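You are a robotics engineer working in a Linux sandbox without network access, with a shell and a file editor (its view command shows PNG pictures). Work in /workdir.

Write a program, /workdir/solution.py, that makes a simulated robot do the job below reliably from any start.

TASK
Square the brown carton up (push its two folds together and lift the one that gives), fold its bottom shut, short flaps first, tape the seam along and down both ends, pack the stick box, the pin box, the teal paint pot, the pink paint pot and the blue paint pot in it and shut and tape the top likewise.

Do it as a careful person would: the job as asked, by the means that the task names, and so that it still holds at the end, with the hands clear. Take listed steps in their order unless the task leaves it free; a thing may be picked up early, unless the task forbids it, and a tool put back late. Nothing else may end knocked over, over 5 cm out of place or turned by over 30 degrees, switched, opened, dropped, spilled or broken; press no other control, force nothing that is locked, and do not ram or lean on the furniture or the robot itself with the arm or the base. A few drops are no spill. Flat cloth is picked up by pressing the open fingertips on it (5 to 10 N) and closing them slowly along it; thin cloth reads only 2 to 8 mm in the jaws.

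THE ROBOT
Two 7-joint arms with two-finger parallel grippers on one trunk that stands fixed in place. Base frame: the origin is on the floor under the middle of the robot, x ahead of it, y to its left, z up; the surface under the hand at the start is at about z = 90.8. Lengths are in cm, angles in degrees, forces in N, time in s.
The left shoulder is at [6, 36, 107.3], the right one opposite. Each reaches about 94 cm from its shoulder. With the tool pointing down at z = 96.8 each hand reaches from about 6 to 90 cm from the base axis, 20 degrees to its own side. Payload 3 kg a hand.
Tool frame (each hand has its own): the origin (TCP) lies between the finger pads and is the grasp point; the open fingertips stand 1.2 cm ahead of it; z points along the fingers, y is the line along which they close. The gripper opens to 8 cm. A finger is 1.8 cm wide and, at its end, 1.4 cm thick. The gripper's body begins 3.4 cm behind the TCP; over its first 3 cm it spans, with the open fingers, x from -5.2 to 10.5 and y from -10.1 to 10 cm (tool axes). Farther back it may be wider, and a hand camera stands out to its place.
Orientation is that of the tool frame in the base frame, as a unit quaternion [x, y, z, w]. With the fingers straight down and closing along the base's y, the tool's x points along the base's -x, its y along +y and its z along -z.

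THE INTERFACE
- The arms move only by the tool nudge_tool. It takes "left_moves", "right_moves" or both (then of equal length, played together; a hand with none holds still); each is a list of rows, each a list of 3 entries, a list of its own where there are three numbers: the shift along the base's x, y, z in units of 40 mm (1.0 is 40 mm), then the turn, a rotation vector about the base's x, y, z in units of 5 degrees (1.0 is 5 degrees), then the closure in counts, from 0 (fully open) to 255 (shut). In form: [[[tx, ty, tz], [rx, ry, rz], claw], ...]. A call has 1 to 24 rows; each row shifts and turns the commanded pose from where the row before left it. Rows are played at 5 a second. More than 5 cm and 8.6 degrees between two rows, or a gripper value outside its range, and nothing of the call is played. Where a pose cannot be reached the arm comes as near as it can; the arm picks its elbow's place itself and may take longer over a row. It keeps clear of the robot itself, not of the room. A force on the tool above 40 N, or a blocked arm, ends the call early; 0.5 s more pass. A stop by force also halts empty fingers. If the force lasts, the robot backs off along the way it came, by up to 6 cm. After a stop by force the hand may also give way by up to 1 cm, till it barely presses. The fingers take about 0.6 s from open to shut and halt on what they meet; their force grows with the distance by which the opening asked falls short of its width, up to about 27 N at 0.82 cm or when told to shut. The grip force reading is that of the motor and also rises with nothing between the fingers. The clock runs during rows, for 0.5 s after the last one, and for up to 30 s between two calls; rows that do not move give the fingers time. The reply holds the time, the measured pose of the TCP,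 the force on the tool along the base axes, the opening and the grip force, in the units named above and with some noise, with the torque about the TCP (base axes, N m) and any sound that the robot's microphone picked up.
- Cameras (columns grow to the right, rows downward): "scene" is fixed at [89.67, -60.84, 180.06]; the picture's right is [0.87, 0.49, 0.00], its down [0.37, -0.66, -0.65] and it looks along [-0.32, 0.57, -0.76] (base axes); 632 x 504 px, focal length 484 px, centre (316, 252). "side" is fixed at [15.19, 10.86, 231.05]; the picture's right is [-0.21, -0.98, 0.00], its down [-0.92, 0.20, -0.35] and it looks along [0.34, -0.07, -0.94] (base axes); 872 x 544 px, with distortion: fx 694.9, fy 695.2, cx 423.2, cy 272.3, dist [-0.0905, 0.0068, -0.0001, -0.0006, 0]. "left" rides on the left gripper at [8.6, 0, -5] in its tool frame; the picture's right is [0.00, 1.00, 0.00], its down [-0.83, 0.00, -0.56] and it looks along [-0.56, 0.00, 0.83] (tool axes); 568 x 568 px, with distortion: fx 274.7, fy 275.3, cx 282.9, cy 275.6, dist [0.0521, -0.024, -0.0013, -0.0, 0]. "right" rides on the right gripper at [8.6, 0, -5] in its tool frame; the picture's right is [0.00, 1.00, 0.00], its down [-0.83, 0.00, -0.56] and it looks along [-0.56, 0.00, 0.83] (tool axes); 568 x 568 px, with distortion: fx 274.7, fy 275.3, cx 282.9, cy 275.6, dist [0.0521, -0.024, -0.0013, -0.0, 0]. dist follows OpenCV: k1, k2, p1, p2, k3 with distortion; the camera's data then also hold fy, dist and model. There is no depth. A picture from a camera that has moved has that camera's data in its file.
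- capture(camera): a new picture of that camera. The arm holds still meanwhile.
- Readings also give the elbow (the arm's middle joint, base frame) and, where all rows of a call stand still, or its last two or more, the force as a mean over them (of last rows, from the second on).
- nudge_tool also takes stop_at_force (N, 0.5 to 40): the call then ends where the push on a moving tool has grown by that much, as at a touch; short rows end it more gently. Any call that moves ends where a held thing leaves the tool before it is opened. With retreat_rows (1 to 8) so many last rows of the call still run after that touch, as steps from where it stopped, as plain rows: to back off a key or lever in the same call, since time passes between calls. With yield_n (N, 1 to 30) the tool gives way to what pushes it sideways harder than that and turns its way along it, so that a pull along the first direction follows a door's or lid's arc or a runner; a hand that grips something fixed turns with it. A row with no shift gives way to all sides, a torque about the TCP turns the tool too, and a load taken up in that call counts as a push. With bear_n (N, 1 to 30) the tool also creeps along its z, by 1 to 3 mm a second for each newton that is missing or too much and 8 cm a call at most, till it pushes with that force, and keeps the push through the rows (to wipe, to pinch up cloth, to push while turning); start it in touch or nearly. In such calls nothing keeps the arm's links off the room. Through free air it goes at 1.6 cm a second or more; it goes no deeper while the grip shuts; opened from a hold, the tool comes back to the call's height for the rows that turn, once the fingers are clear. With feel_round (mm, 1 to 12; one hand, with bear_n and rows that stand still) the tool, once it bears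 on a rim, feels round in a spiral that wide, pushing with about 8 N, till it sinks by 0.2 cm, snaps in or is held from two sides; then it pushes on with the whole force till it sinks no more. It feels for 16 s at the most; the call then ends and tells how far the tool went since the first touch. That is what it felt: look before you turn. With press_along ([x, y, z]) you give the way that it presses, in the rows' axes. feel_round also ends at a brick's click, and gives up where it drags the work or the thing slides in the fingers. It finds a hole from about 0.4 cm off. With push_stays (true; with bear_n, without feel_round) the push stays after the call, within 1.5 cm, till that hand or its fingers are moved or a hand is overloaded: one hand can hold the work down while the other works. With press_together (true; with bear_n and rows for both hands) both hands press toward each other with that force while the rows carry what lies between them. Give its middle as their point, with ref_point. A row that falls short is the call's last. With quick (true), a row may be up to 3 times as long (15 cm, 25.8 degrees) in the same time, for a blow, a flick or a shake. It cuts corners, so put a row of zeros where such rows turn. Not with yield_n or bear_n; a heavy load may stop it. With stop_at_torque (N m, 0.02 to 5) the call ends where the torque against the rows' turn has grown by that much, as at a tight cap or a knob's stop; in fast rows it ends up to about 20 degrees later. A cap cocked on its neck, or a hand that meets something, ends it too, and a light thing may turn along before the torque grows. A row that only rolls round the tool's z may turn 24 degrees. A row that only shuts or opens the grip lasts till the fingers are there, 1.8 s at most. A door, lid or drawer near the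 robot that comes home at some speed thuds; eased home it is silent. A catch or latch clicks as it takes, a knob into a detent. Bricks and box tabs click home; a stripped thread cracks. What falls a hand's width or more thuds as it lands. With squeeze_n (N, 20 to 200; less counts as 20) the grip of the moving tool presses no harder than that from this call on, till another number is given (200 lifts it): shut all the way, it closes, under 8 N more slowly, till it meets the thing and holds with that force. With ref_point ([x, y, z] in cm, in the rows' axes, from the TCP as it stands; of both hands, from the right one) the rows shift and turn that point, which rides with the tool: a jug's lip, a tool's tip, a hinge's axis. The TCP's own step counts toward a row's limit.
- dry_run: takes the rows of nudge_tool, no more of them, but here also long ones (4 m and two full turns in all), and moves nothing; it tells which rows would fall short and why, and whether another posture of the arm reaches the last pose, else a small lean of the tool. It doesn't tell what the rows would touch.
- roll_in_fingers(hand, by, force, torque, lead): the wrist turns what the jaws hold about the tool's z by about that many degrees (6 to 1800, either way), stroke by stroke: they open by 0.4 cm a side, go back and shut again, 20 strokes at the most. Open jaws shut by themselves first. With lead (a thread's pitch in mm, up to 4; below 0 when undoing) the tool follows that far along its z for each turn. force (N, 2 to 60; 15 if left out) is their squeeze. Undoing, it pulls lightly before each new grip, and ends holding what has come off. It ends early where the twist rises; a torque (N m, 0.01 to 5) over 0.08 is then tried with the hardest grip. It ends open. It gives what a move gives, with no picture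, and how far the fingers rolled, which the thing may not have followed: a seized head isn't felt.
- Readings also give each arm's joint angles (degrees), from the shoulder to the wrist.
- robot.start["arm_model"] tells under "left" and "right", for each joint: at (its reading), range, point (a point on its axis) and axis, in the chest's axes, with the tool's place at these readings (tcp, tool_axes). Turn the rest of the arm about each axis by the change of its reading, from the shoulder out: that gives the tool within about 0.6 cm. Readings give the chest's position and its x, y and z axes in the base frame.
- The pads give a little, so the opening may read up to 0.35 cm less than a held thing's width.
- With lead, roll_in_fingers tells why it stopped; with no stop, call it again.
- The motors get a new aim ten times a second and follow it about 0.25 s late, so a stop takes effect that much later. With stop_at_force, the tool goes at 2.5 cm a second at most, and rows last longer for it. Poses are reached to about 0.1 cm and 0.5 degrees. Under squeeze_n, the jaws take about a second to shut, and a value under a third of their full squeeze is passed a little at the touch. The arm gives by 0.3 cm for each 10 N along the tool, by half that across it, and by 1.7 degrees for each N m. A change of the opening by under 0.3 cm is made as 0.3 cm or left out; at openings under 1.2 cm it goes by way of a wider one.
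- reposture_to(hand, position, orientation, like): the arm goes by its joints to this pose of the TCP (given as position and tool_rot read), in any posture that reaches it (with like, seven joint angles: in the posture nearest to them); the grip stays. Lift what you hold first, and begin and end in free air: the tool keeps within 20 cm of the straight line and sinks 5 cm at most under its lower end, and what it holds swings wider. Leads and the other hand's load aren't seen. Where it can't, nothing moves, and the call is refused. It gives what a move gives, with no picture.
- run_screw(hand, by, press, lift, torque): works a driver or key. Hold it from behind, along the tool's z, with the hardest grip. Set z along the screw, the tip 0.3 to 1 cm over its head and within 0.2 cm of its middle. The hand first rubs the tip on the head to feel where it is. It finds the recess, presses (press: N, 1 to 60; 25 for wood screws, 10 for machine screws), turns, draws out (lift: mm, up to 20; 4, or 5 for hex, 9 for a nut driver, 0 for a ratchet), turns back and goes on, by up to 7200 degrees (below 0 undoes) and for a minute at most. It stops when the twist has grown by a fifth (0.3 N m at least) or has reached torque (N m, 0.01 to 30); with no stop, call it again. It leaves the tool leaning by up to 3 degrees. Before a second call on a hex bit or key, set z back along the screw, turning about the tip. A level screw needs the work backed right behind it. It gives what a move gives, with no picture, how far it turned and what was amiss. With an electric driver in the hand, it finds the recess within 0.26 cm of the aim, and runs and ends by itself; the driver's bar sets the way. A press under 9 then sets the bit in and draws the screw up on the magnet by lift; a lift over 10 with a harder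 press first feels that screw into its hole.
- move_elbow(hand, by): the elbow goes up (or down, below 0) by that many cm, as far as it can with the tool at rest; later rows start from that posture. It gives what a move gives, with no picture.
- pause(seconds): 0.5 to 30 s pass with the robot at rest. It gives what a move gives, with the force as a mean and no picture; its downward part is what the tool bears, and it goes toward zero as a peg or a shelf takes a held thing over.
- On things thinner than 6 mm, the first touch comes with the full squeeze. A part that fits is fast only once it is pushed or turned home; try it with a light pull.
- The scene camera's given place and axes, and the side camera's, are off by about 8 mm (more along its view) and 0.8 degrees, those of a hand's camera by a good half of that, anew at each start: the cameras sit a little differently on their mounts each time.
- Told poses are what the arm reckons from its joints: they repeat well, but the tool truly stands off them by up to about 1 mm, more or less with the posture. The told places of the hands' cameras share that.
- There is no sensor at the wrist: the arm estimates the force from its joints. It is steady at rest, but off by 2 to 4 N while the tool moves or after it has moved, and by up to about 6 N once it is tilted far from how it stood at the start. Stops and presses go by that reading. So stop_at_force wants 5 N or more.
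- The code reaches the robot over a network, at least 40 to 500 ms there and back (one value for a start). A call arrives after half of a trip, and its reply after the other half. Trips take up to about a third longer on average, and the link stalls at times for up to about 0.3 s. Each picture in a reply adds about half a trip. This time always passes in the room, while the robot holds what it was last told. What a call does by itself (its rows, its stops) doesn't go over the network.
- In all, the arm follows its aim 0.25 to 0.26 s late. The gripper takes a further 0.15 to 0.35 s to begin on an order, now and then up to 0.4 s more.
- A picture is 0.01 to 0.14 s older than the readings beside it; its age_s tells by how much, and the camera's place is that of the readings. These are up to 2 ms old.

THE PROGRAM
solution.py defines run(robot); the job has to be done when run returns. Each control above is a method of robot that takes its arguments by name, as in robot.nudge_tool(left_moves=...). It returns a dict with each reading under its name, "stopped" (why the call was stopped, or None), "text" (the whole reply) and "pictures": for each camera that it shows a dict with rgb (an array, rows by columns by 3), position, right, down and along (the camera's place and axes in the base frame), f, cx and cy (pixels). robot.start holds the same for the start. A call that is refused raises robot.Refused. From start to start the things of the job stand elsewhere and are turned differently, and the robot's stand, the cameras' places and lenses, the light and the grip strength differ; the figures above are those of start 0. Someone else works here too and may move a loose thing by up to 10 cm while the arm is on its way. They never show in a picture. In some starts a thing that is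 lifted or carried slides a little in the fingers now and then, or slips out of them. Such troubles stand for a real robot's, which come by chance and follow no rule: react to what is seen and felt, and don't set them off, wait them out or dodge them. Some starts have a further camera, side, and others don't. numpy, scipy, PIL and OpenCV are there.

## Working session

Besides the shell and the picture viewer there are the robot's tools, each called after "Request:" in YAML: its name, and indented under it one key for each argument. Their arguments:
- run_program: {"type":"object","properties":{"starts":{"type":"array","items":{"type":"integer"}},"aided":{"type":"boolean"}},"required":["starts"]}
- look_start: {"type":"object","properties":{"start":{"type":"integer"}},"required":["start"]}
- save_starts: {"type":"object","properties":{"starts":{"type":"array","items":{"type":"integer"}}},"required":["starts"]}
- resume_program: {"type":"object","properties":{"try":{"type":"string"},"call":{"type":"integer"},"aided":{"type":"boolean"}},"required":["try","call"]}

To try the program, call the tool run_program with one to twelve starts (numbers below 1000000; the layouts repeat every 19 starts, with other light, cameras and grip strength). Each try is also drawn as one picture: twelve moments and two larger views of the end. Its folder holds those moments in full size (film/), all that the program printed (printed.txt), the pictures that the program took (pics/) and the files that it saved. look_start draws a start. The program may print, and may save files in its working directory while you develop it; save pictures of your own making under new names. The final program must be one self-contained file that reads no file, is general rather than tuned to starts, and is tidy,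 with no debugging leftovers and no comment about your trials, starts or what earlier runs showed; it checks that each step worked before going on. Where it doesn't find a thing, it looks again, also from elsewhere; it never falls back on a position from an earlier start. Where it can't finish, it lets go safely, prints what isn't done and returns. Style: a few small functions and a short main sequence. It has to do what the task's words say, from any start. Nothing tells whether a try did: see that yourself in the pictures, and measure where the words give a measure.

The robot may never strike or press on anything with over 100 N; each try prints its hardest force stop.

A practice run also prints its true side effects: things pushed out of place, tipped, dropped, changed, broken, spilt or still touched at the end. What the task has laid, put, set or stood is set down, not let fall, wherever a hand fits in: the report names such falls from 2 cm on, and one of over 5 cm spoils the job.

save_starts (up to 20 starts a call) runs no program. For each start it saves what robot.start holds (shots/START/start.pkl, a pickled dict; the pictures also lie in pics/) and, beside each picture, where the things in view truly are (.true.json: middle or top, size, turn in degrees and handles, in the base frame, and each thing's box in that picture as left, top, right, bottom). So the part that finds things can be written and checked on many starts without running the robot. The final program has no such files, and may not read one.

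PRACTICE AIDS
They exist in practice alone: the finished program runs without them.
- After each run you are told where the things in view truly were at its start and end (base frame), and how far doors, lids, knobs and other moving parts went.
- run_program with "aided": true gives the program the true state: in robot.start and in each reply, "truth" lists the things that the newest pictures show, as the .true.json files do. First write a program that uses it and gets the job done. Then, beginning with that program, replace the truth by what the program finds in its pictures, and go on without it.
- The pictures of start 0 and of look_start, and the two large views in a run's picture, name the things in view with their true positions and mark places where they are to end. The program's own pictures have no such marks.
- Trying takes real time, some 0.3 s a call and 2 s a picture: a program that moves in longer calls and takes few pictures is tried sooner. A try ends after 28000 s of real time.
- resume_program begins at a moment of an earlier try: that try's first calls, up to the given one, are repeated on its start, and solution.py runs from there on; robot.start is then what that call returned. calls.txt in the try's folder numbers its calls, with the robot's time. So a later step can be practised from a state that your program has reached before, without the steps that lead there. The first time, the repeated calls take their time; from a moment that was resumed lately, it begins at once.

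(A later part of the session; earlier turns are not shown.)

```bash
cd /workdir; cat dev/core.py dev/see.py
```

```text
"""Erects a flat carton, tapes its bottom, packs five things in it and tapes its top.

Lengths are in cm, angles in degrees, forces in N. A pose is a pair (position, rotation matrix).
"""
from contextlib import suppress
from itertools import cycle, islice, product

import cv2
import numpy as np
from scipy.optimize import least_squares, minimize
from scipy.spatial.transform import Rotation

HANDS = ("left", "right")
SIDE = {"left": 1, "right": -1}
X, Y, Z = np.eye(3)


class Failed(Exception):
    """A step did not work."""


class Moved(Failed):
    """A thing has been moved, or has left the fingers."""


# ---------------------------------------------------------------- geometry

def vec(*values):
    return np.array(values, float)


def sin(angle):
    return np.sin(np.radians(angle))


def cos(angle):
    return np.cos(np.radians(angle))


def norm(v):
    return np.linalg.norm(v, axis=-1)


def rot(axis, angle):
    return cv2.Rodrigues(np.asarray(axis, float) * np.radians(angle) / norm(axis))[0]


def turn_between(start, end):
    return Rotation.from_matrix(end @ start.T).as_rotvec(degrees=True)


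def tool(along, camera):
    """The tool's rotation, given the way its fingers point and the side its camera is on."""
    z = along / norm(along)
    y = np.cross(z, camera)
    y /= norm(y)
    return np.column_stack([np.cross(y, z), y, z])


def leaning(azimuth, lean):
    """The tool pointing down with its camera toward an azimuth, then tipped so that the camera comes on top."""
    return rot(Z, azimuth) @ rot(Y, -lean) @ tool(-Z, X)


def lifted(pose, by):
    return pose[0] + by * Z, pose[1]


def between(start, end, step, turn):
    """Poses from start (left out) to end, at most `step` and `turn` apart."""
    shift, twist = end[0] - start[0], turn_between(start[1], end[1])
    n = int(np.ceil(max(norm(shift) / step, norm(twist) / turn, 1) - 1e-6))
    return [(start[0] + shift * k, Rotation.from_rotvec(twist * k, degrees=True).as_matrix() @ start[1])
            for k in np.arange(1, n + 1) / n]


class Site:
    """A frame that stands upright at a place, turned by a yaw."""

    def __init__(self, at, yaw):
        self.at, self.yaw, self.axes = vec(*at), yaw, rot(Z, yaw)

    def world(self, points):
        return self.at + np.asarray(points, float) @ self.axes.T

    def local(self, points):
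        return (np.asarray(points, float) - self.at) @ self.axes

    def moved(self, shift, turn=0):
        return Site(self.world(shift), self.yaw + turn)

    def toward(self, other, share):
        return Site(self.at + (other.at - self.at) * share, self.yaw + (other.yaw - self.yaw) * share)

    def pose(self, point, rotation, tip=(0, 0, 0)):
        """The pose that brings the tool's point `tip` to a point of this frame."""
        return self.world(point - rotation @ vec(*tip)), self.axes @ rotation


# ---------------------------------------------------------------- arms

class Arm:
    """The kinematics of one arm, for choosing postures and testing reach."""

    def __init__(self, model, chest):
        self.model, self.chest = model, vec(*chest)
        self.low, self.high = np.array(model["range"], float).T + [[4], [-4]]
        self.low[3] = 28
        self.shoulder = self.forward(model["at"])[2][1]

    def forward(self, joints):
        rotation, shift, points, axes = np.eye(3), self.chest, [], []
        for axis, point, angle, zero in zip(self.model["axis"], self.model["point"], joints, self.model["at"]):
            points.append(rotation @ point + shift)
            axes.append(rotation @ axis)
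            rotation = rotation @ rot(axis, angle - zero)
            shift = points[-1] - rotation @ point
        return (rotation @ self.model["tcp"] + shift, rotation @ np.transpose(self.model["tool_axes"]),
                np.array(points), np.array(axes))

    def inverse(self, joints, pose, elbow=None):
        """The joints near the given ones that reach the pose, or None; `elbow` fixes the third joint."""
        for _ in range(40):
            tcp, rotation, points, axes = self.forward(joints)
            slope = np.vstack([np.cross(axes, tcp - points).T, 20 * axes.T])
            error = np.r_[pose[0] - tcp, 20 * np.radians(turn_between(rotation, pose[1]))]
            if elbow is not None:
                slope = np.vstack([slope, 20 * np.eye(7)[2]])
                error = np.r_[error, 20 * np.radians(elbow - joints[2])]
            if norm(error) < 0.05:
                return joints
            step = np.degrees(slope.T @ np.linalg.solve(slope @ slope.T + np.eye(len(error)), error))
            joints = np.clip(joints + step * min(1, 25 / abs(step).max()), self.low, self.high)
        return None

    def follow(self, joints, way):
        """The joints along a way of poses, or None where it can't be followed."""
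        trail = [joints]
        for start, end in zip(way, way[1:]):
            for pose in between(start, end, 5, 12):
                trail.append(self.inverse(trail[-1], pose))
                if trail[-1] is None:
                    return None
        return np.array(trail)

    def spans(self, pose):
        """A quick test of whether the wrist would be within the arm's length."""
        offset = (self.shoulder - pose[0]) @ pose[1]
        return np.hypot(norm(offset[:2]) - 8.8, offset[2] + 21) < 71.4

    def leftmost(self, joints, counter):
        """How far the forearm, or the elbow once it is well ahead of the trunk, reaches past the counter's left end."""
        tcp, rotation, points, axes = self.forward(joints)
        elbow = counter.local(points[3])
        forearm = counter.local([points[5], points[5] - 7.5 * axes[5], tcp - 22 * rotation[:, 2]])
        return max(elbow[1] + 11.5 + min(0, elbow[0] + 30), forearm[:, 1].max() + 6)

    def posture(self, way, counter):
        """The joints at a way's first pose from which it can be followed, tucked in so as to stay off the wall.

        Also tells how far the arm then reaches past the counter's end; that is infinite where the way can't be followed.
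        """
        best = None, np.inf
        for elbow in (0, -20, -40, -60, 20):
            for forearm, wrist in product((0, -100, 100), (-45, -150, 60)):
                joints = self.inverse(vec(20 - elbow / 2, 10, elbow, 100, forearm, 70, wrist), way[0], elbow)
                trail = None if joints is None else self.follow(joints, way)
                if trail is not None:
                    sway = max(self.leftmost(step, counter) for step in trail)
                    best = min(best, (joints, sway), key=lambda option: option[1])
                    break
            if best[1] < -2:
                break
        return best


class Rig:
    """The robot, moved by absolute poses."""

    def __init__(self, robot):
        self.robot, self.reply = robot, robot.start
        self.arm = {h: Arm(robot.start["arm_model"][h], robot.start["chest position"]) for h in HANDS}
        self.aim = {h: self.pose(h) for h in HANDS}
        self.opening = {h: 8.0 for h in HANDS}
        self.counter, self.heard = None, ""

    def pose(self, hand):
        return vec(*self.reply[hand + "_position"]), Rotation.from_quat(self.reply[hand + "_tool_rot"]).as_matrix()

    def force(self, hand):
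        return vec(*self.reply[hand + "_contact_force"])

    def width(self, hand):
        return self.reply[hand + "_gripper_width"]

    def move(self, step=4.0, turn=8.0, touch=None, squeeze=None, **ways):
        """Leads one or both hands through lists of poses. With `touch`, tells whether that force stopped them."""
        rows = {h: [] for h in ways}
        for poses in zip(*ways.values()):
            n = max(len(between(self.aim[h], pose, step, turn)) for h, pose in zip(ways, poses))
            for h, pose in zip(ways, poses):
                shift, twist = pose[0] - self.aim[h][0], turn_between(self.aim[h][1], pose[1])
                rows[h] += [[list(shift / n / 4), list(twist / n / 5), round(255 * (1 - self.opening[h] / 8))]] * n
                self.aim[h] = pose
        options = {"stop_at_force": touch} if touch else {"squeeze_n": squeeze} if squeeze else {}
        for first in range(0, max(map(len, rows.values())), 24):
            self.reply = self.robot.nudge_tool(**{h + "_moves": rows[h][first:first + 24] for h in ways}, **options)
            self.heard += self.reply.get("heard") or ""
            why = self.reply["stopped"] or "".join(str(v) for k, v in self.reply.items() if "reach" in k)
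            if why:
                self.aim.update({h: self.pose(h) for h in ways})
                if "left the tool" in why:
                    raise Moved(why)
                if touch and self.reply["stopped"]:
                    return True
                raise Failed("the arm was stopped: " + why)
        return False

    def both(self, pairs, **options):
        self.move(left=[pair[0] for pair in pairs], right=[pair[1] for pair in pairs], **options)

    def shift(self, hand, by, **options):
        return self.move(**{hand: [(self.aim[hand][0] + by, self.aim[hand][1])]}, **options)

    def press(self, hand, force):
        """Presses down until the hand bears about this force."""
        for _ in range(8):
            missing = force - self.force(hand)[2]
            if missing < 1.5:
                break
            self.shift(hand, -Z * min(0.5, missing / 22))

    def grip(self, squeeze=200, **openings):
        self.opening.update(openings)
        self.move(**{h: [self.aim[h]] * 5 for h in openings}, squeeze=squeeze)

    def can_follow(self, hand, way):
        return all(map(self.arm[hand].spans, way)) and self.arm[hand].posture(way, self.counter)[1] < -0.5

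    def ready_both(self, pairs):
        for i, hand in enumerate(HANDS):
            self.ready(hand, [pair[i] for pair in pairs])

    def pinch(self, *hands):
        """Shuts the hands on card."""
        self.grip(**dict.fromkeys(hands, 0))
        if not all(0.15 < self.width(hand) < 0.6 for hand in hands):
            raise Failed("a flap isn't in the fingers")

    def ready(self, hand, way):
        """Goes through free air to a way's first pose, in a posture that suits the whole way."""
        joints = self.arm[hand].posture(way, self.counter)[0]
        if joints is None:
            raise Failed(f"the {hand} hand can't reach {way[-1][0].round()}")
        self.reply = self.robot.reposture_to(hand=hand, position=list(way[0][0]), like=list(joints),
                                             orientation=list(Rotation.from_matrix(way[0][1]).as_quat()))
        self.aim[hand] = way[0]
        if self.reply["stopped"]:
            self.aim[hand] = self.pose(hand)
            raise (Moved if "left the tool" in self.reply["stopped"] else Failed)(self.reply["stopped"])



# ---------------------------------------------------------------- seeing

# Hue, its tolerance and the least saturation, in the plane of log(red / green) and log(blue / green).
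COLOURS = {"carton": (306, 22, 0.17), "tape": (299, 14, 0.56), "tape gun": (133, 20, 0.27),
           "stick box": (282, 17, 0.5), "pin box": (213, 19, 0.22),
           "teal paint pot": (176, 16, 0.35), "pink paint pot": (40, 25, 0.5), "blue paint pot": (110, 16, 0.3)}


def tints(picture):
    light = np.log(cv2.GaussianBlur(picture["rgb"].astype(np.float32), (0, 0), 0.8) + 6)
    return light[..., ::2] - light[..., 1:2]


def white_of(picture):
    """The tint of the bright surfaces in a picture."""
    usable, blue = picture["rgb"].max(-1) < 250, picture["rgb"][..., 2]
    return np.median(tints(picture)[usable & (blue >= np.percentile(blue[usable], 60))], axis=0)


class View:
    """A picture with its camera. `mount` corrects the camera's told place by a shift and a small turn."""

    def __init__(self, camera, picture, white, mount):
        self.camera, self.mount, self.tint = camera, mount, tints(picture) - white
        self.light = picture["rgb"][..., 1] / np.float32(np.percentile(picture["rgb"][..., 1], 85))
        self.at, self.axes = picture["position"], np.column_stack([picture[k] for k in ("right", "down", "along")])
        self.focal, self.centre = vec(picture["f"], picture.get("fy", picture["f"])), vec(picture["cx"], picture["cy"])
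        self.bend = picture.get("dist", np.zeros(5))

    def local(self, points, mount=None):
        shift, turn = np.split(self.mount if mount is None else mount, 2)
        seen = (points - self.at) @ self.axes
        return seen + shift + np.cross(np.radians(turn), seen)

    def pixels(self, seen):
        flat = seen[..., :2] / np.maximum(seen[..., 2:], 1)
        square, skew = np.minimum((flat ** 2).sum(-1, keepdims=True), 2.2), self.bend[3:1:-1]
        swell = 1 + self.bend[0] * square + self.bend[1] * square ** 2 + 2 * (flat @ skew)[..., None]
        return (flat * swell + skew * square) * self.focal + self.centre

    def shows(self, pixels):
        """Which pixels are in the picture and not behind the camera's own hand."""
        flat = (pixels - self.centre) / self.focal
        hidden = (flat[..., 1] > 0.78) | (flat[..., 1] > 0.26) & (abs(flat[..., 0]) > 0.3)
        return ((pixels > 3) & (pixels < vec(*self.light.shape[::-1]) - 4)).all(-1) & ~(hidden & (self.camera in HANDS))

    def likeness(self, colour):
        """A picture that is positive where this one has the colour."""
        hue, tolerance, saturation = COLOURS[colour]
        along, across = np.moveaxis(self.tint @ np.float32(rot(Z, hue)[:2, :2]), -1, 0)
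        return np.minimum(along - saturation, along - abs(across) * cos(tolerance) / sin(tolerance)).astype(np.float32)

    def blobs(self, colour, height):
        """Where the largest bright patches of a colour would lie at this height."""
        mask = cv2.morphologyEx(np.uint8((self.likeness(colour) > 0) & (self.light > 0.3 * (colour == "carton"))),
                                cv2.MORPH_OPEN, np.ones((3, 3)))
        _, _, stats, centres = cv2.connectedComponentsWithStats(mask)
        chosen = [i for i in np.argsort(-stats[1:, 4])[:3] + 1 if stats[i, 4] > 60]
        rays = np.c_[(centres[chosen] - self.centre) / self.focal, np.ones(len(chosen))] @ self.axes.T
        return [self.at + ray * (height - self.at[2]) / ray[2] for ray in rays if ray[2] < -0.3]


def sample(image, pixels):
    return cv2.remap(image, np.float32(pixels), None, cv2.INTER_LINEAR, borderMode=cv2.BORDER_REPLICATE)


def outline(view, parts):
    """Points along the visible outline of convex parts, as weights of their corners, and their outward normals."""
    corners = view.pixels(np.concatenate(parts))
    cover, unit, weights, normals, first = np.zeros_like(view.light), np.eye(len(corners)), [], [], 0
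    for part in parts:
        hull = first + cv2.convexHull(np.float32(corners[first:first + len(part)]), returnPoints=False).ravel()
        cv2.fillConvexPoly(cover, np.int32(corners[hull].round()), 1)
        first += len(part)
        for a, b in zip(hull, np.roll(hull, -1)):
< truncated lines 339-370 >
...lour) for view in views]
    for reach in reaches:
        gaps = [edge_gaps(view, likeness, shape(numbers, view), reach) for view, likeness in zip(views, likenesses)]

        def misfit(numbers):
            return np.concatenate([gap(shape(numbers, view)) for view, gap in zip(views, gaps)])
        errors = misfit(numbers)
        if len(errors) < 12:
            return numbers, 0
        slopes = np.transpose([misfit(numbers + step / 100) - errors for step in np.diag(spread)]) * 100
        step = np.zeros(len(numbers))
        for _ in range(6):
            weighted = slopes.T / (1 + ((errors + slopes @ step) / (1 + 4 * reach)) ** 2) ** 2
            step = -np.linalg.solve(weighted @ slopes + 4 * np.eye(len(step)), weighted @ errors + 4 * (numbers - guess) / spread)
        numbers = numbers + step * spread
    return numbers, np.mean(abs(misfit(numbers)) < 2.2)


# ---------------------------------------------------------------- shapes

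SIZES = {"blue paint pot": (4.8, 4.8, 4), "teal paint pot": (4.8, 4.8, 4), "pink paint pot": (4.8, 4.8, 4),
         "pin box": (8.5, 5, 3.6), "stick box": (15.5, 4.5, 2.8)}


def lattice(xs, ys, zs):
    return np.array(list(product(xs, ys, zs)), float)


def disc(x, y, radius, heights):
    return np.array([(x + radius * cos(angle), y + radius * sin(angle), z) for angle in range(0, 360, 15) for z in heights])


SHAPES = {name: [disc(0, 0, 2.4, (3, 4)) if "pot" in name else lattice((-0.5, 0.5), (-0.5, 0.5), (0, 1)) * size]
          for name, size in SIZES.items()}
SHAPES["tape gun"] = [lattice((-5.6, 6.9), (-0.8, 0.8), (1.4, 4.4)), disc(12.9, 2.85, 3.55, [5.5])]


def panels(upper, lower, corner=90):
    """The carton's walls and flaps about its middle, the seam along y; each end's (short, long) flaps are folded by angles."""
    parts = []
    for side, long in product((0, 180), (0, 1)):
        at, turn, width, height = (8.5 * vec(sin(corner), -cos(corner), 0), 0, 12, 4.95) if long else (12 * Y, corner, 8.5, 4.6)
        flap = lattice((0, 0.35), (0.35 - width, width - 0.35), (0, 8.65))
        pieces = [lattice((0, 0.35), (-width, width), (-height, height))]
        pieces += [(flap @ rot(Y, folds[long]) + height * Z) * [1, 1, end] for end, folds in ((1, upper), (-1, lower))]
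        parts += [Site([0, 0, 0], side).moved(at, turn).world(piece) for piece in pieces]
    return np.array(parts)


def lying(corner):
    """The carton lying on a long wall, about the middle of that wall."""
    return (panels((0, 0), (0, 0), corner) + [0.35 + 8.5 * sin(corner), -8.5 * cos(corner), 0]) @ rot(Y, 90)


SHAPES["carton"] = lying(2)
BLOCKS = {name: [((0, 0, 0), size)] for name, size in SIZES.items()}
BLOCKS["tape gun"] = [((1, 0, 0), (13.5, 2.4, 4.5)), ((13, 2.7, 0), (9.5, 10.4, 5.8)), ((21, -2, 0), (8, 5.5, 5.6))]
BLOCKS["carton"] = [((0, -8.5, 0), (27.2, 41, 1.3))]
OPEN_CARTON = (20.5, 25, 19.3)


def footprint(site, size):
    return site.world(lattice(*(np.linspace(-side / 2, side / 2, int(side / 2) + 2) for side in size[:2]), [0]))


def room(points, solids):
    """The least distance of the points from upright blocks, each given as (site, size)."""
    gaps = [norm(np.maximum(abs(site.local(points)) - vec(*size) * [0.5, 0.5, 1], 0)).min() for site, size in solids]
    return min(gaps, default=np.inf)


HAND_BODY = np.vstack([lattice((-2.1, 2.1), np.linspace(-10, 10, 9), (-3.4, -10.5)),
                       lattice((-5.2, 8.2, 11), (-1.7, 1.7), (-4.3, -8.2)), lattice((-5, 5), (-5, 5), (-15, -20, -26))])


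def hand_points(pose, opening):
    jaw = opening / 2
    points = np.vstack([lattice((-0.9, 0.9), (-jaw - 1.4, -jaw, jaw, jaw + 1.4), [1.2]),
                        lattice((-1, 1), (-jaw - 2.2, jaw + 2.2), [-0.6]), HAND_BODY])
    return pose[0] + points @ pose[1].T


# ---------------------------------------------------------------- the bench

def find_counter(views, top, least):
    """The counter's front left corner, where it meets the wall; that lies left of the point `least`."""
    def contrast(site, line, inward):
        steps = [0] * 10
        for view in views:
            pixels = view.pixels(view.local(site.world([line + inward, line - inward])))
            inner, outer = sample(view.light, pixels)[:, view.shows(pixels).all(0)] + 0.05
            steps += list(np.log(inner / outer))
        return np.percentile(steps, (35, 55, 75)).mean()
    front = max((Site([x, 0, top], yaw) for x in range(40, 72) for yaw in np.arange(-18, 18.1, 1.2)),
                key=lambda site: contrast(site, lattice([0], range(-50, 40, 3), [0]), X))
    return max((front.moved(y * Y) for y in front.local(least)[1] + np.arange(0, 30, 0.5)),
               key=lambda site: contrast(site, lattice(range(2, 50), [0], [0]), -0.8 * Y))


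class Bench:
    """What the cameras have shown of the things on the counter."""

    def __init__(self, rig):
        self.rig, self.top, self.things, self.fixed = rig, rig.arm["left"].shoulder[2] - 16, {}, []
        self.sought, self.white, self.mount = None, {}, {camera: np.zeros(6) for camera in rig.reply["pictures"]}
        self.station, self.foot, self.upright, self.corner, self.flaps = None, None, False, 90, (0, 0)

    def view(self, camera):
        picture = self.rig.robot.capture(camera=camera)["pictures"][camera]
        return View(camera, picture, self.white.setdefault(camera, white_of(picture)), self.mount[camera])

    def solids(self, *but):
        loose = [(site.moved(at), size) for name, site in self.things.items() if name not in but for at, size in BLOCKS[name]]
        return self.fixed + loose + ([(self.foot, OPEN_CARTON)] if self.foot else [])

    def find(self, name, views):
        """Notes where a thing lies, and tells whether the views show it."""
        parts = SHAPES[name]
        corners = np.concatenate(parts if name == "carton" else parts[:1])
        middle = (corners.min(0) + corners.max(0)) / 2
        seeds, points = [self.things[name]] if name in self.things else [], []
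        for point in (point for view in views for point in view.blobs(name, self.top + middle[2])):
            if 35 < point[0] < 112 and abs(point[1]) < 75 and all(norm(point - other) > 2.5 for other in points):
                points.append(point)
                seeds += [Site(point, yaw).moved(-middle) for yaw in ([0] if "pot" in name else (0, 30, -30, 60, -60, 90))]
        best = None, 0.58 if self.mount["left"].any() else 0.25
        for seed in seeds:
            def shape(numbers, view):
                return [view.local(Site([*numbers[:2], self.top], numbers[2]).world(part)) for part in parts]
            showing = [view for view in views if view.shows(view.pixels(view.local(seed.world(middle))))]
            if showing and best[1] < 0.72:
                best = max(best, fit(showing, name, shape, vec(*seed.at[:2], seed.yaw), vec(8, 8, 40)), key=lambda f: f[1])
        if best[0] is not None:
            self.things[name] = Site([*best[0][:2], self.top], 0 if "pot" in name else best[0][2])
        V(self,name,best)
        return best[0] is not None

    def calibrate(self, views, doubt):
        """Finds how the hands' cameras sit from views of the flat carton, and the counter's height if that is in doubt."""
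        def shape(numbers, view):
            mount = numbers[4:].reshape(2, 6)[HANDS.index(view.camera)]
            return view.local(Site(numbers[:3], numbers[3]).world(SHAPES["carton"]), mount)
        flat = self.things["carton"]
        numbers, _ = fit(views, "carton", shape, np.r_[flat.at[:2], self.top, flat.yaw, np.zeros(12)],
                         vec(5, 5, doubt, 10, *[0.4, 0.4, 0.6, 0.4, 0.4, 0.4] * 2))
        self.top = numbers[2]
        self.mount["left"][:], self.mount["right"][:] = numbers[4:].reshape(2, 6)

    def rim(self):
        """The standing carton's frame at the height where its upper long flaps begin."""
        return self.foot.moved((10.15 if self.upright else 18.6) * Z)

    def find_carton(self, foot, flaps):
        """Notes where the carton stands, how square it is and how its upper flaps are folded; gives the views."""
        def shape(numbers, view):
            middle = Site([*numbers[:2], self.rim().at[2] - 4.95], numbers[2])
            return view.local(middle.world(panels(numbers[4:], [90 * self.upright] * 2, numbers[3])))
        self.foot, views, best = foot, [self.view(hand) for hand in HANDS], (None, 0.42)
        for shift in lattice((0, -7, 7), (0, -7, 7), (0, -20, 20)):
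            if best[1] < 0.6:
                guess = np.r_[shift + [*foot.at[:2], foot.yaw], 90, flaps]
                best = max(best, fit(views, "carton", shape, guess, vec(8, 8, 20, 4, 12, 12)), key=lambda f: f[1])
        if best[0] is None:
            raise Failed("the carton doesn't stand as it should")
        self.foot, self.corner, self.flaps = Site([*best[0][:2], self.top], best[0][2]), best[0][3], best[0][4:]
        V(self,'standing',best)
        return views

    def holds(self, name, view):
        """Whether a view shows a thing inside the open carton."""
        return any(room(point[None], [(self.foot, (17, 24, 10))]) == 0 for point in view.blobs(name, self.top + 4))

    def confirm(self, name, hands):
        """Looks at a thing again just before it is touched."""
        self.sought, before, views = name, self.things[name], [self.view(hand) for hand in hands]
        if not self.find(name, views):
            raise Moved(f"the {name} isn't where it was")
        now = self.things[name]
        if norm(now.at - before.at) > 1.5 or "pot" not in name and abs(now.yaw - before.yaw) > 6:
            raise Moved(f"the {name} has been moved")
        return now


def rest(rig, bench, *hands):
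    """Lifts the hands out of the way, to where their cameras see the carton."""
    for hand in hands or HANDS:
        way = [rig.aim[hand]]
        while way[-1][0][2] < bench.top + 27:
            position, rotation = lifted(way[-1], 2)
            inward = (rig.arm[hand].shoulder - position) / 40
            way.append((position if rig.arm[hand].spans((position, rotation)) else position + inward, rotation))
        rig.opening[hand] = 8
        rig.move(**{hand: way})
        rig.ready(hand, [(bench.station.at + [-7, 18 * SIDE[hand], 38], leaning(135 * SIDE[hand], -12))])


# Each lookout is x, y (to the hand's own side), the height, the camera's azimuth and the lean.
FIRST_LOOKOUTS = [(56, 24, 37, 180, -10), (64, 18, 35, 90, 0), (64, 16, 33, 5, 0), (56, 22, 37, 150, 0),
                  (64, 15, 13, 150, 0), (60, 22, 30, 130, 0)]
FURTHER_LOOKOUTS = [(48, 26, 38, 212, 0), (64, 27, 36, 178, -16), (66, 27, 33, 100, 0), (66, 27, 33, -25, 0)]


def look_round(rig, bench, lookouts, hands=HANDS):
    views = []
    for x, y, z, azimuth, lean in lookouts:
        rig.move(**{h: [(vec(x, y * SIDE[h], bench.top + z), leaning(azimuth * SIDE[h], lean))] * 3 for h in hands})
        views += [bench.view(hand) for hand in hands]
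    return views


def find_all(rig, bench, names, views, hands=HANDS, lookouts=FURTHER_LOOKOUTS):
    """Finds the named things, with further looks from other places for those that the views don't show."""
    names = [name for name in names if not any(bench.find(name, some) for some in (views, *([view] for view in views)))]
    if names and not lookouts:
        raise Failed("can't see the " + ", the ".join(names))
    if names:
        back = {hand: [rig.aim[hand]] for hand in hands}
        find_all(rig, bench, names, look_round(rig, bench, lookouts[:1], hands), hands, lookouts[1:])
        rig.move(**back)


def let_go(rig, bench, hands=HANDS):
    rig.grip(**{hand: min(8, rig.width(hand) + 1.5) for hand in hands})
    for hand in hands:
        rig.shift(hand, -6 * rig.aim[hand][1][:, 2], step=1.5)
    rest(rig, bench, *hands)


def keep_at(rig, bench, step, hands=HANDS):
    """Repeats a step until it tells that it is done; where something has moved, the hands let go and look anew."""
    for _ in range(24):
        try:
            if step(rig, bench):
                return
        except Moved as trouble:
            print(f"Looking again: {trouble}.")
            let_go(rig, bench, hands)
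            views = look_round(rig, bench, FURTHER_LOOKOUTS[:2], hands)
            unseen = [name for name in bench.things if not bench.find(name, views)]
            if bench.sought in unseen:
                find_all(rig, bench, [bench.sought], views, hands, FURTHER_LOOKOUTS[2:])
            rest(rig, bench, *hands)
            if bench.foot:
                bench.find_carton(bench.foot, bench.flaps)
    raise Failed("too many attempts")


def feel_counter(rig, bench):
    """The counter's height, by a touch on a bare spot between the things."""
    options = []
    for spot in bench.things["carton"].world(lattice(range(-18, 13, 2), range(-38, 24, 2), [0])):
        hand, (depth, left, _) = "left" if spot[1] > 0 else "right", rig.counter.local(spot)
        if depth > 3 and left < -18 and rig.arm[hand].spans((spot + 18 * Z, AWAY)):
            options += [(hand, (spot + 1.23 * Z, leaning(azimuth * SIDE[hand], 0))) for azimuth in (90, 135, 180)]
    hand, pose = max(options, key=lambda o: room(hand_points(o[1], 0), bench.solids()) - abs(abs(o[1][0][1]) - 20) / 9)
    rig.opening[hand] = 0
    rig.move(**{hand: [lifted(pose, 14), lifted(pose, 6)]}, step=3)
    if not rig.shift(hand, -4.4 * Z, step=0.4, touch=8):
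        rig.shift(hand, -3.2 * Z, step=0.1, touch=6)
    height = rig.pose(hand)[0][2] - 1.23
    P(rig,'felt %.2f (%.2f) at %s'%(height,bench.top,pose[0].round()))
    rig.move(**{hand: [lifted(pose, 16)]}, step=3)
    return height if abs(height - bench.top) < 1.1 else bench.top


def survey(rig, bench):
    """Finds the counter and all that is on it."""
    views = look_round(rig, bench, FIRST_LOOKOUTS)
    find_all(rig, bench, ["carton"], views[:4])
    bench.calibrate(views, 3)
    find_all(rig, bench, SHAPES, views)
    rig.counter = find_counter(views, bench.top, max((site.at for site in bench.things.values()), key=Y.dot) + 3 * Y)
    bench.top = feel_counter(rig, bench)
    bench.calibrate(views, 0.02)
    for name in SHAPES:
        bench.things[name].at[2] = bench.top
        bench.find(name, views)
    settle(rig, bench)


def settle(rig, bench):
    """Notes the room that the wall and the instruction card take, and picks the station where the carton is to stand."""
    middle = rig.counter.local(bench.things["carton"].world(-8.5 * Y))[1]
    ground = rig.counter.local(np.concatenate([footprint(*solid) for solid in bench.solids("tape gun")]))
    free_depth = max(38, ground[abs(ground[:, 1] - middle) < 33, 0].max() + 4)
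    card, wall = rig.counter.moved([free_depth + 15, middle, 0]), rig.counter.moved([20, 10.5, 0])
    bench.fixed = [(card, (30, 48, 20)), (wall, (100, 20, 100))]
    y = np.clip(bench.things["tape gun"].at[1] + 34, -4, 4)
    edge = rig.counter.world((y - rig.counter.at[1]) * Y)[0]
    bench.station = Site([np.clip(edge + 11, 66, 68), y, bench.top], 0)
```

```bash
cd /workdir; sed -n 72,112p dev/see.py; cat dev/erect.py dev/steps.py
```

```text
    cover, unit, weights, normals, first = np.zeros_like(view.light), np.eye(len(corners)), [], [], 0
    for part in parts:
        hull = first + cv2.convexHull(np.float32(corners[first:first + len(part)]), returnPoints=False).ravel()
        cv2.fillConvexPoly(cover, np.int32(corners[hull].round()), 1)
        first += len(part)
        for a, b in zip(hull, np.roll(hull, -1)):
            side = corners[b] - corners[a]
            n = min(int(norm(side) / 5 + 0.7), 100)
            weights += [unit[a] + (unit[b] - unit[a]) * (k + 0.5) / n for k in range(n)]
            normals += [vec(side[1], -side[0]) / max(norm(side), 1)] * n
    weights, normals = np.reshape(weights, (-1, len(corners))), np.reshape(normals, (-1, 2))
    beside = view.pixels(weights @ np.concatenate(parts)) + 2 * normals
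    keep = view.shows(beside)
    keep[keep] = cover[tuple(np.int32(beside[keep].round()).T[::-1])] == 0
    return weights[keep], normals[keep]


def edge_gaps(view, likeness, parts, reach):
    """Seeks the colour's edge within `reach` of the outline; gives a function of the parts: their gaps from it in pixels."""
    weights, normals = outline(view, parts)
    if not len(weights):
        return lambda parts: []
    seen = weights @ np.concatenate(parts)
    span = 3 + int(reach * view.focal[0] / max(seen[:, 2].mean(), 10))
    steps = np.arange(-span, span, 0.5) + 0.25
    inside = sample(likeness, view.pixels(seen)[:, None] + steps[:, None] * normals[:, None]) > 0
    offsets = np.where(inside[:, :-1] & ~inside[:, 1:], steps[:-1] + 0.25, 500)
    marks = (view.pixels(seen) * normals).sum(1) + offsets[np.arange(len(seen)), abs(offsets).argmin(1)]
    scale = np.clip(seen[:, 2] / 30, 0.3, 1)  # a pixel counts for less close up
    return lambda parts: ((view.pixels(weights @ np.concatenate(parts)) * normals).sum(1) - marks) * scale


def fit(views, colour, shape, guess, spread, reaches=(4, 3, 2, 1, 0.4, 0.2)):
    """Tunes the numbers of shape(numbers, view), from a guess good to about `spread`, till its outline is on the colour's edge.

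    Also gives the share of the outline that is.
    """
    numbers, likenesses = vec(*guess), [view.likeness(colour) for view in views]
    for reach in reaches:
        gaps = [edge_gaps(view, likeness, shape(numbers, view), reach) for view, likeness in zip(views, likenesses)]



# ---------------------------------------------------------------- erecting

AWAY = leaning(0, 0)


def tube_site(flat):
    """Where the opened carton is to lie so that both hands can take its flaps."""
    x, y, z = flat.world(-9.5 * Y)
    return Site([np.clip(x, 68, 72), np.clip(y, -9, 6), z], np.clip(y / 2, -4, 3))


def squaring_way(flat, fold=-30.2, height=0.8):
    """Both hands' poses as the right one lifts its fold toward the left one, while they slide the carton to the tube's site."""
    def pair(angle, tilt=15):
        site = flat.toward(tube_site(flat).moved(0.6 * Y), np.interp(angle, (20, 47), (0, 1)))
        lean, closing = np.clip(angle - 45, 5, 32), 17 * (cos(2) - cos(angle)) - np.interp(angle, (15, 50), (0, 0.7))
        return (site.pose(vec(-2, 12.7, 1.8 * sin(lean) + 0.3 * (angle > 20) - 0.08),
                          rot(X, -lean) @ tool(-Z, Y), tip=(-0.9, 0, 1.23)),
                site.pose(vec(-2, fold + closing, height + 17 * (sin(angle) - sin(2))),
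                          rot(X, tilt) @ tool(-Z, -X), tip=(0, -4, 1.23)))
    return [pair(angle) for angle in (2, *range(5, 86, 5))] + [pair(85, tilt) for tilt in (7, -1)]


def flap_pinches(site, pitch=0, lift=0, shear=0, back=0):
    """Both hands' poses on the short bottom flaps of the open tube, which is pitched up from lying and sheared."""
    middle = (13.55 * sin(pitch) + 8.85 * cos(pitch) + lift) * Z
    return [site.pose(middle + rot(Y, pitch) @ [-11 - back, side * (12 * cos(shear) + 0.2), 1.15 + side * 12 * sin(shear)],
                      rot(Y, pitch) @ tool(X, Z)) for side in (1, -1)]


def standing_way(tube, foot):
    """Both hands' poses as they come to the flaps, turn the tube bottom up, bend it past square and stand it."""
    way = [flap_pinches(tube, 0, 11, back=8), flap_pinches(tube, back=6), flap_pinches(tube), flap_pinches(tube, 0, 7)]
    way += [flap_pinches(tube.toward(foot.moved(-3 * X), k), 60 * k, 7) for k in np.arange(1, 7) / 6]
    way += [flap_pinches(foot.moved(-3 * X), 60, 7, 47 * (1 - abs(k))) for k in np.linspace(-0.8, 1, 10)]
    return way + [flap_pinches(foot, 89, 1), flap_pinches(foot, 89, -0.2)]


def square_up(rig, bench, height):
    """Pushes the folds together and lifts the right one; the right hand ends holding the open tube down."""
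    def squeeze():
        return (rig.force("left") - rig.force("right")) @ flat.axes[:, 1]
    way = squaring_way(bench.things["carton"])
    rig.ready_both([[lifted(pose, 10) for pose in way[0]], *way[::2]])
    flat = bench.confirm("carton", HANDS)
    start = squaring_way(flat, height=height)[0]
    rig.opening.update(left=0, right=8)
    rig.both([[lifted(pose, 1) for pose in start]], step=1.5)
    rig.both([start, squaring_way(flat, -28, height)[0]], step=0.3)
    for fold in np.arange(-27.6, -25.5, 0.2):
        way = squaring_way(flat, fold, height)
        rig.both(way[:1])
        if squeeze() > 23:
            break
    P(rig,'pushed %.1f'%fold)
    rig.both(way[1:5], step=0.6)
    P(rig,'20')
    if squeeze() < 9:
        raise Moved("the carton's fold didn't rise")
    rig.both(way[5:10], step=0.6, turn=2)
    P(rig,'45')
    rig.both(way[10:], step=0.6, turn=2)
    rig.press("right", 9)
    P(rig,'square')
    return True


def stand_up(rig, bench):
    """Takes the open tube by its short bottom flaps and stands it bottom up at the station."""
    tube = tube_site(bench.things["carton"])
    rig.move(left=[(rig.aim["left"][0] + shift, rig.aim["left"][1]) for shift in ([0, 2.5, 5], [-8, 6, 22])], step=2)
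    rig.opening["left"] = 6.5
    rig.ready("left", [pair[0] for pair in standing_way(tube, bench.station)])
    numbers, share = fit([bench.view("left")], "carton",
                         lambda numbers, view: view.local(Site([*numbers[:2], bench.top], numbers[2]).world(lying(numbers[3]))),
                         vec(*tube.at[:2], tube.yaw, 90), vec(3, 3, 6, 6))
    P(rig,f'tube {numbers.round(1)} {share:.2f} {tube.at}')
    if share < 0.4 or abs(numbers[3] - 90) > 12:
        raise Failed("the carton didn't open")
    tube = Site([*numbers[:2], bench.top], numbers[2]).moved(-10 * cos(numbers[3]) * Y)
    way = standing_way(tube, bench.station)
    rig.move(left=[pair[0] for pair in way[1:3]], step=2)
    rig.pinch("left")
    rig.move(right=[(rig.aim["right"][0] + shift, rig.aim["right"][1]) for shift in ([0, -1, 3], [-7, -7, 8])], step=2)
    rig.opening["right"] = 6.5
    rig.ready("right", [pair[1] for pair in way])
    rig.move(right=[pair[1] for pair in way[1:3]], step=2)
    rig.pinch("right")
    P(rig,'pinched')
    rig.both(way[3:-1], step=1.5, turn=5)
    rig.both(way[-1:], step=0.3)
    rig.grip(left=6, right=6)
    rig.both([flap_pinches(bench.station, 89, back=6), flap_pinches(bench.station, 75, back=12)], step=2)
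    del bench.things["carton"]
    rest(rig, bench)
    bench.find_carton(bench.station, (0, 0))


# ---------------------------------------------------------------- folding

def fold_short_flaps(rig, bench):
    """Bends both short flaps far in at once, so that they stay down."""
    def tips(y, z):
        return [bench.rim().pose(vec(0, side * y, z - 0.35), rot(X, -15 * side) @ AWAY, tip=(0, 4.7 * side, 0.5))
                for side in (1, -1)]

    def on_flaps(angle):
        radius = np.interp(angle, (30, 70), (6, 4))
        return tips(12 - radius * sin(angle) + 1.2 * cos(angle), radius * cos(angle) + 1.2 * sin(angle))
    way = [on_flaps(angle) for angle in range(0, 136, 15)]
    rig.ready_both([tips(17, 16), tips(15, 6), *way])
    rig.both([tips(15, 6)], step=2)
    rig.both(way, step=0.6)
    P(rig,'creased')
    rig.both([*way[:3:-1], tips(15, 11), tips(17, 16)], step=1)
    rest(rig, bench)
    bench.find_carton(bench.foot, (68, bench.flaps[1]))
    if bench.flaps[0] < 45:
        raise Failed("the short flaps don't stay down")


def turn_carton(rig, bench, goal, flare=0):
    """Takes the long flaps by their top edges, bends them out by `flare` and slides the carton to a new site."""
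    def pinches(share, bend, lift=0):
        rim = bench.foot.toward(goal, share).moved(bench.rim().at - bench.foot.at)
        grips = rot(X, -20 if flare else -45) @ tool(-Z, Y), rot(X, -15) @ tool(-Z, -Y)
        return [rim.pose(vec(8.67 * side, y, lift) + rot(Y, bend * side) @ (7 * Z), rot(Y, bend * side) @ grip)
                for side, y, grip in zip((1, -1), (9.5, -1), grips)]
    way = [pinches(0, 0, 8)] + [pinches(0, flare * k) for k in (0, 0.5, 1, 0.5)] + [pinches(k, 0) for k in np.linspace(0, 1, 17)]
    rig.ready_both(way)
    rig.opening.update(left=7, right=7)
    rig.both(way[1:2], step=1.5)
    rig.pinch(*HANDS)
    rig.both(way[2:], turn=5)
    P(rig,'turned')
    rig.grip(left=5, right=5)
    rig.both([pinches(1, 0, 7)], step=1.5)
    rest(rig, bench)
    bench.find_carton(goal, (bench.flaps[0], -flare / 4))


def astride(rim, x, z, lean=24):
    """The left hand's pose with a finger on each side of the seam."""
    return rim.pose(vec(x, -0.5, z), rot(X, lean) @ tool(-Z, -Y), tip=(0, 4, 1.2))


def from_side(rim, x, z, lean=30, edge=-0.9, y=-1):
    """The left hand's pose as it reaches in across its long flap, with both fingers along the seam."""
    return rim.pose(vec(x, y, z), leaning(0, lean), tip=(edge, 0, 1.2))


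def fold_long_flaps(rig, bench):
    """Folds the long flaps over the short ones; the left hand ends holding both down."""
    def pinch(angle, y=-9.7):
        return rim.pose(vec(8.5, y, 0) + rot(Y, -angle) @ [0.17, 0, 7], rot(Y, -angle) @ tool(Y, Z))

    def on_flap(angle, radius):
        return -8.5 + radius * sin(angle) - 0.35 * cos(angle), radius * cos(angle) + 0.35 * sin(angle)

    def pushing(angle):
        return from_side(rim, *on_flap(angle, np.interp(angle, (50, 70), (6.5, 5))), edge=np.interp(angle, (50, 70), (0.9, -0.9)))
    rim, start = bench.rim().moved(0 * Z, -180), bench.flaps[1]
    rig.ready("right", [lifted(pinch(start, -19), 10), pinch(start, -19), pinch(start), pinch(61), pinch(61, -17)])
    rig.ready("left", [from_side(rim, 0, 15), from_side(rim, 1, 0), pushing(-25), astride(rim, -9, 9, 10), astride(rim, -4, 0),
                       from_side(rim, -12, 7, 58), from_side(rim, -6.5, 0, 58)])
    rig.opening.update(left=8, right=5)
    rig.both([(from_side(rim, 0, 10), pinch(start, -19)), (from_side(rim, 1, 4, y=0), pinch(start, -15))], step=2)
    rig.both([(from_side(rim, 1, -0.5, y=0), pinch(start))], step=0.8)
    rig.pinch("right")
    P(rig,'held')
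    rig.move(right=[pinch(angle) for angle in range(5, 46, 5)], turn=3)
    P(rig,45)
    rig.move(left=[from_side(rim, 0, 8, y=0), from_side(rim, -2, 11)], step=1.2)
    rig.move(right=[pinch(angle) for angle in (50, 55, 61)], turn=3)
    P(rig,61)
    rig.move(left=[from_side(rim, -12, 11), pushing(-27)])
    rig.move(left=[pushing(angle) for angle in range(-12, 89, 10)], step=0.7)
    P(rig,88)
    rig.move(left=[pushing(50), from_side(rim, -8, 8, edge=0.9), from_side(rim, -8, 10, edge=0.9)], step=1.5)
    rig.move(left=[astride(rim, -9, 9, 10), astride(rim, -7, 5.5, 10)])
    rig.move(left=[astride(rim, *on_flap(angle, 5), 10) for angle in (35, 48, 61)], step=0.7)
    P(rig,'astride')
    rig.grip(right=1.25)
    rig.move(right=[pinch(61, -17)], step=1.5)
    rig.shift("right", vec(-3, -16, 8))
    rig.move(left=[astride(rim, -4, 1.7, 15), astride(rim, -4, 1.4)], step=0.7, turn=3)
    rig.move(left=[astride(rim, -4, 0.2)], step=0.3)
    rig.press("left", 18)
    P(rig,'down')
    rest(rig, bench, "right")
    bench.find_carton(bench.foot, (90, 90))
    if bench.flaps[1] < 78:
        raise Failed("the long flaps aren't shut")


# ---------------------------------------------------------------- taping

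GUN_HOLD = vec(4.4, 0, 2.9)
GUN_GRIP = leaning(180, -17)
ROLLER = vec(23.3, -3.2, 2.9)
RIBBON = np.vstack([disc(0, 0, 1.2, (-2.4, 2.4)), lattice([-7], (-0.2, 0), (-2.4, 2.4))])  # the tape about the roller


def roller_at(lid, hold, y, z, tilt, x=0):
    """The right hand's pose with the roller at a point of the seam; `hold` is the roller's pose in the tool's frame."""
    return lid.pose(vec(x, y, z), rot(X, tilt) @ rot(Y, 90) @ hold[1].T, tip=hold[0])


def gun_hold(slide=0, sag=0, swivel=0):
    return (ROLLER - GUN_HOLD + [slide, 0, sag]) @ GUN_GRIP, GUN_GRIP.T @ rot(Y, swivel)


def gun_way(gun, lid):
    """The right hand's poses from the lying gun to where its roller hangs over the seam's far end."""
    way = [gun.pose(GUN_HOLD + shift, GUN_GRIP) for shift in ([0, 0, 0], [0, 0, 3], [-4, 0, 14], [-8, 0, 34])]
    way[-1] = way[-1][0], roller_at(lid, gun_hold(), 0, 0, 20)[1]
    return way + [roller_at(lid, gun_hold(), 15.5, 3, 22, x) for x in (14, 0)]


def take_gun(rig, bench, lid):
    """Grips the tape gun by its handle, and gives the way on from there."""
    way = gun_way(bench.things["tape gun"], lid)
    rig.ready("right", [lifted(way[2], 8), *way, roller_at(lid, gun_hold(), -13, -8, 60)])
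    rig.move(right=[lifted(way[0], 9)] * 2, step=2.5)
    way = gun_way(bench.confirm("tape gun", ["right"]), lid)
    rig.opening["right"] = 5.5
    if rig.move(right=[lifted(way[0], 5), way[0]], step=0.5, touch=8):
        raise Moved("the fingers met something above the tape gun")
    rig.grip(right=0)
    if abs(rig.width("right") - 2.2) > 0.3:
        raise Moved("the tape gun isn't in the fingers")
    return way[1:]


def sight_roller(rig, bench):
    """How the gun sits in the right hand, from where the left camera sees its roller."""
    def shape(numbers, view):
        (position, rotation), (roller, axes) = rig.pose("right"), gun_hold(*numbers)
        return [view.local(position + (roller + RIBBON @ axes.T) @ rotation.T)]
    numbers, share = fit([bench.view("left")], "tape", shape, np.zeros(3), vec(3, 5, 8))
    P(rig,f'roller {numbers.round(2)} {share:.2f}'); G(rig)
    return gun_hold(*numbers) if share > 0.35 else gun_hold()


def lay_tape(rig, lid, hold):
    """Rolls the tape up the far end, along the seam and down the near end, and cuts it; the left hand makes way.

    Tells whether the tape was heard to run off the roll all along.
    """
    def roll(*spots, step=0.25):
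        rig.heard = ""
        rig.move(right=[roller_at(lid, hold, *spot) for spot in spots], step=step, turn=2.6 * step)
        P(rig,spots[-1]); L('      ',rig.heard.count('rip'),rig.reply['right_gripper_force'])
        return rig.heard.count("rip") > 1
    for _ in range(3):
        roll((11, 4, 20), (15.5, 3, 22), (15.5, -4.3, 13), step=1.5)
        ran = roll((12.2, -4.3, 13), (11.8, -2.8, 17), (11.5, -0.8, 22), step=0.2)
        roll((13, -0.2, 22), (13.3, 0.6, 22), (13, 1.9, 22), (10.9, 1.9, 22), (10.9, 1.6, 22), step=0.5)
        rig.press("right", rig.force("right")[2] + 9)
        lid = lid.moved((rig.aim["right"][0] - roller_at(lid, hold, 10.9, 0.8, 22)[0]) * Z)
        P(rig,'lid %.2f'%lid.at[2])
        stuck = roll((5.8, 0.7, 8))
        if ran and stuck:
            break
    if not stuck:
        roll((11, 4, 20), (15.5, 6, 22), (15.5, 6, 22, 14), step=1.5)
        return False
    rig.shift("left", vec(-2, 3, 4), step=1)
    rig.move(left=[from_side(lid, -12, 7, 58), from_side(lid, -6.5, 1.5, 58)])
    rig.move(left=[from_side(lid, -6.5, -0.3, 58)], step=0.3)
    rig.press("left", 16)
    ran &= roll((0, 0.6, 25), (-8, 0.3, 47), (-12.3, 0.1, 58), step=0.35)
    roll((-13.8, 0.3, 60), (-15, 0, 60), (-14.6, -1.1, 60), step=0.4)
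    ran &= roll((-12.4, -1.1, 60), (-12.4, -4.4, 60))
    roll((-16, -4, 45), (-24, 3, 20, 10), step=1.5)
    return ran


def use_gun(rig, bench):
    """Fetches the gun, lays a strip and puts the gun back where it lay; tells whether the tape ran."""
    def attempt(rig, bench):
        way, hold = take_gun(rig, bench, lid), gun_hold()
        rig.move(right=way[:2] if ran else way, step=2, turn=4)
        if not ran:
            hold = sight_roller(rig, bench)
            ran.append(lay_tape(rig, lid, hold))
            rig.move(right=way[2:0:-1], step=2, turn=4)
        laid = home.pose(ROLLER, hold[1].T, tip=hold[0])
        rig.move(right=[lifted(laid, 7), lifted(laid, 2)], step=2, turn=4); G(rig)
        rig.move(right=[laid], step=0.4)
        rig.grip(right=5)
        rig.shift("right", 8 * Z, step=2)
        return True
    lid, home, ran = bench.rim().moved(0.35 * Z, -180), bench.things["tape gun"], []
    keep_at(rig, bench, attempt, ["right"])
    return ran[0]


def taped_share(rim, view):
    """The share of the seam's length that shows a deeper orange than the flaps beside it."""
    pixels = view.pixels(view.local(rim.world(lattice((-5.5, -1, 1, 5.5), np.linspace(-11, 11, 23), [0.35]))))
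    left, *middle, right = sample(view.likeness("tape"), pixels.reshape(4, -1, 2))
    L('tape',np.percentile(np.maximum(*middle) - (left + right) / 2,(0,10,50)).round(2))
    return np.mean(np.maximum(*middle) - (left + right) / 2 > 0.1)


def tape_seam(rig, bench):
    """Tapes the seam that the left hand holds shut; a faulty strip gets a second one over it."""
    for second in (False, True):
        if second:
            rim = bench.rim().moved(0 * Z, -180)
            rig.ready("left", [astride(rim, -4, 12), astride(rim, -4, 0), from_side(rim, -12, 7, 58)])
            rig.move(left=[astride(rim, -4, 0.2)], step=0.6)
            rig.press("left", 18)
        ran = use_gun(rig, bench)
        rest(rig, bench)
        views = bench.find_carton(bench.foot, (90, 90))
        if (ran or second) and max(taped_share(bench.rim(), view) for view in views) > 0.9:
            return
    raise Failed("the tape doesn't cover the seam")


# ---------------------------------------------------------------- turning over

def turn_over(rig, bench):
    """Takes the carton between both hands by its long walls and stands it on its other end."""
    def hands(angle, height, gap=-0.45):
        lean = 10 * cos(angle)
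        return [bench.foot.pose(vec(side * (8.85 + gap + 0.9 * abs(sin(lean))), 0, height),
                                rot(X, angle) @ rot(Y, -side * lean) @ tool(-side * X, -Z), tip=(0, 0, 1.2)) for side in (1, -1)]
    way = [hands(angle, 19.5) for angle in range(0, 181, 6)]
    leave = [hands(180, 7.5, 1), hands(180, 10, 2.5), hands(180, 28, 2.5)]
    rig.ready_both([hands(0, 34, 2), hands(0, 11.5, 2), *way, *leave])
    rig.both([hands(0, 11.5, 2)], step=2)
    rig.both([hands(0, 11.5)], step=0.4)
    P(rig,'squeeze')
    rig.both([*way, hands(180, 8.5)], step=1.5)
    rig.both([hands(180, 7.4)], step=0.3)
    P(rig,'set')
    rig.both(leave, step=1.5)
    bench.upright = True
    rest(rig, bench)
    bench.find_carton(bench.foot, (0, 0))
```

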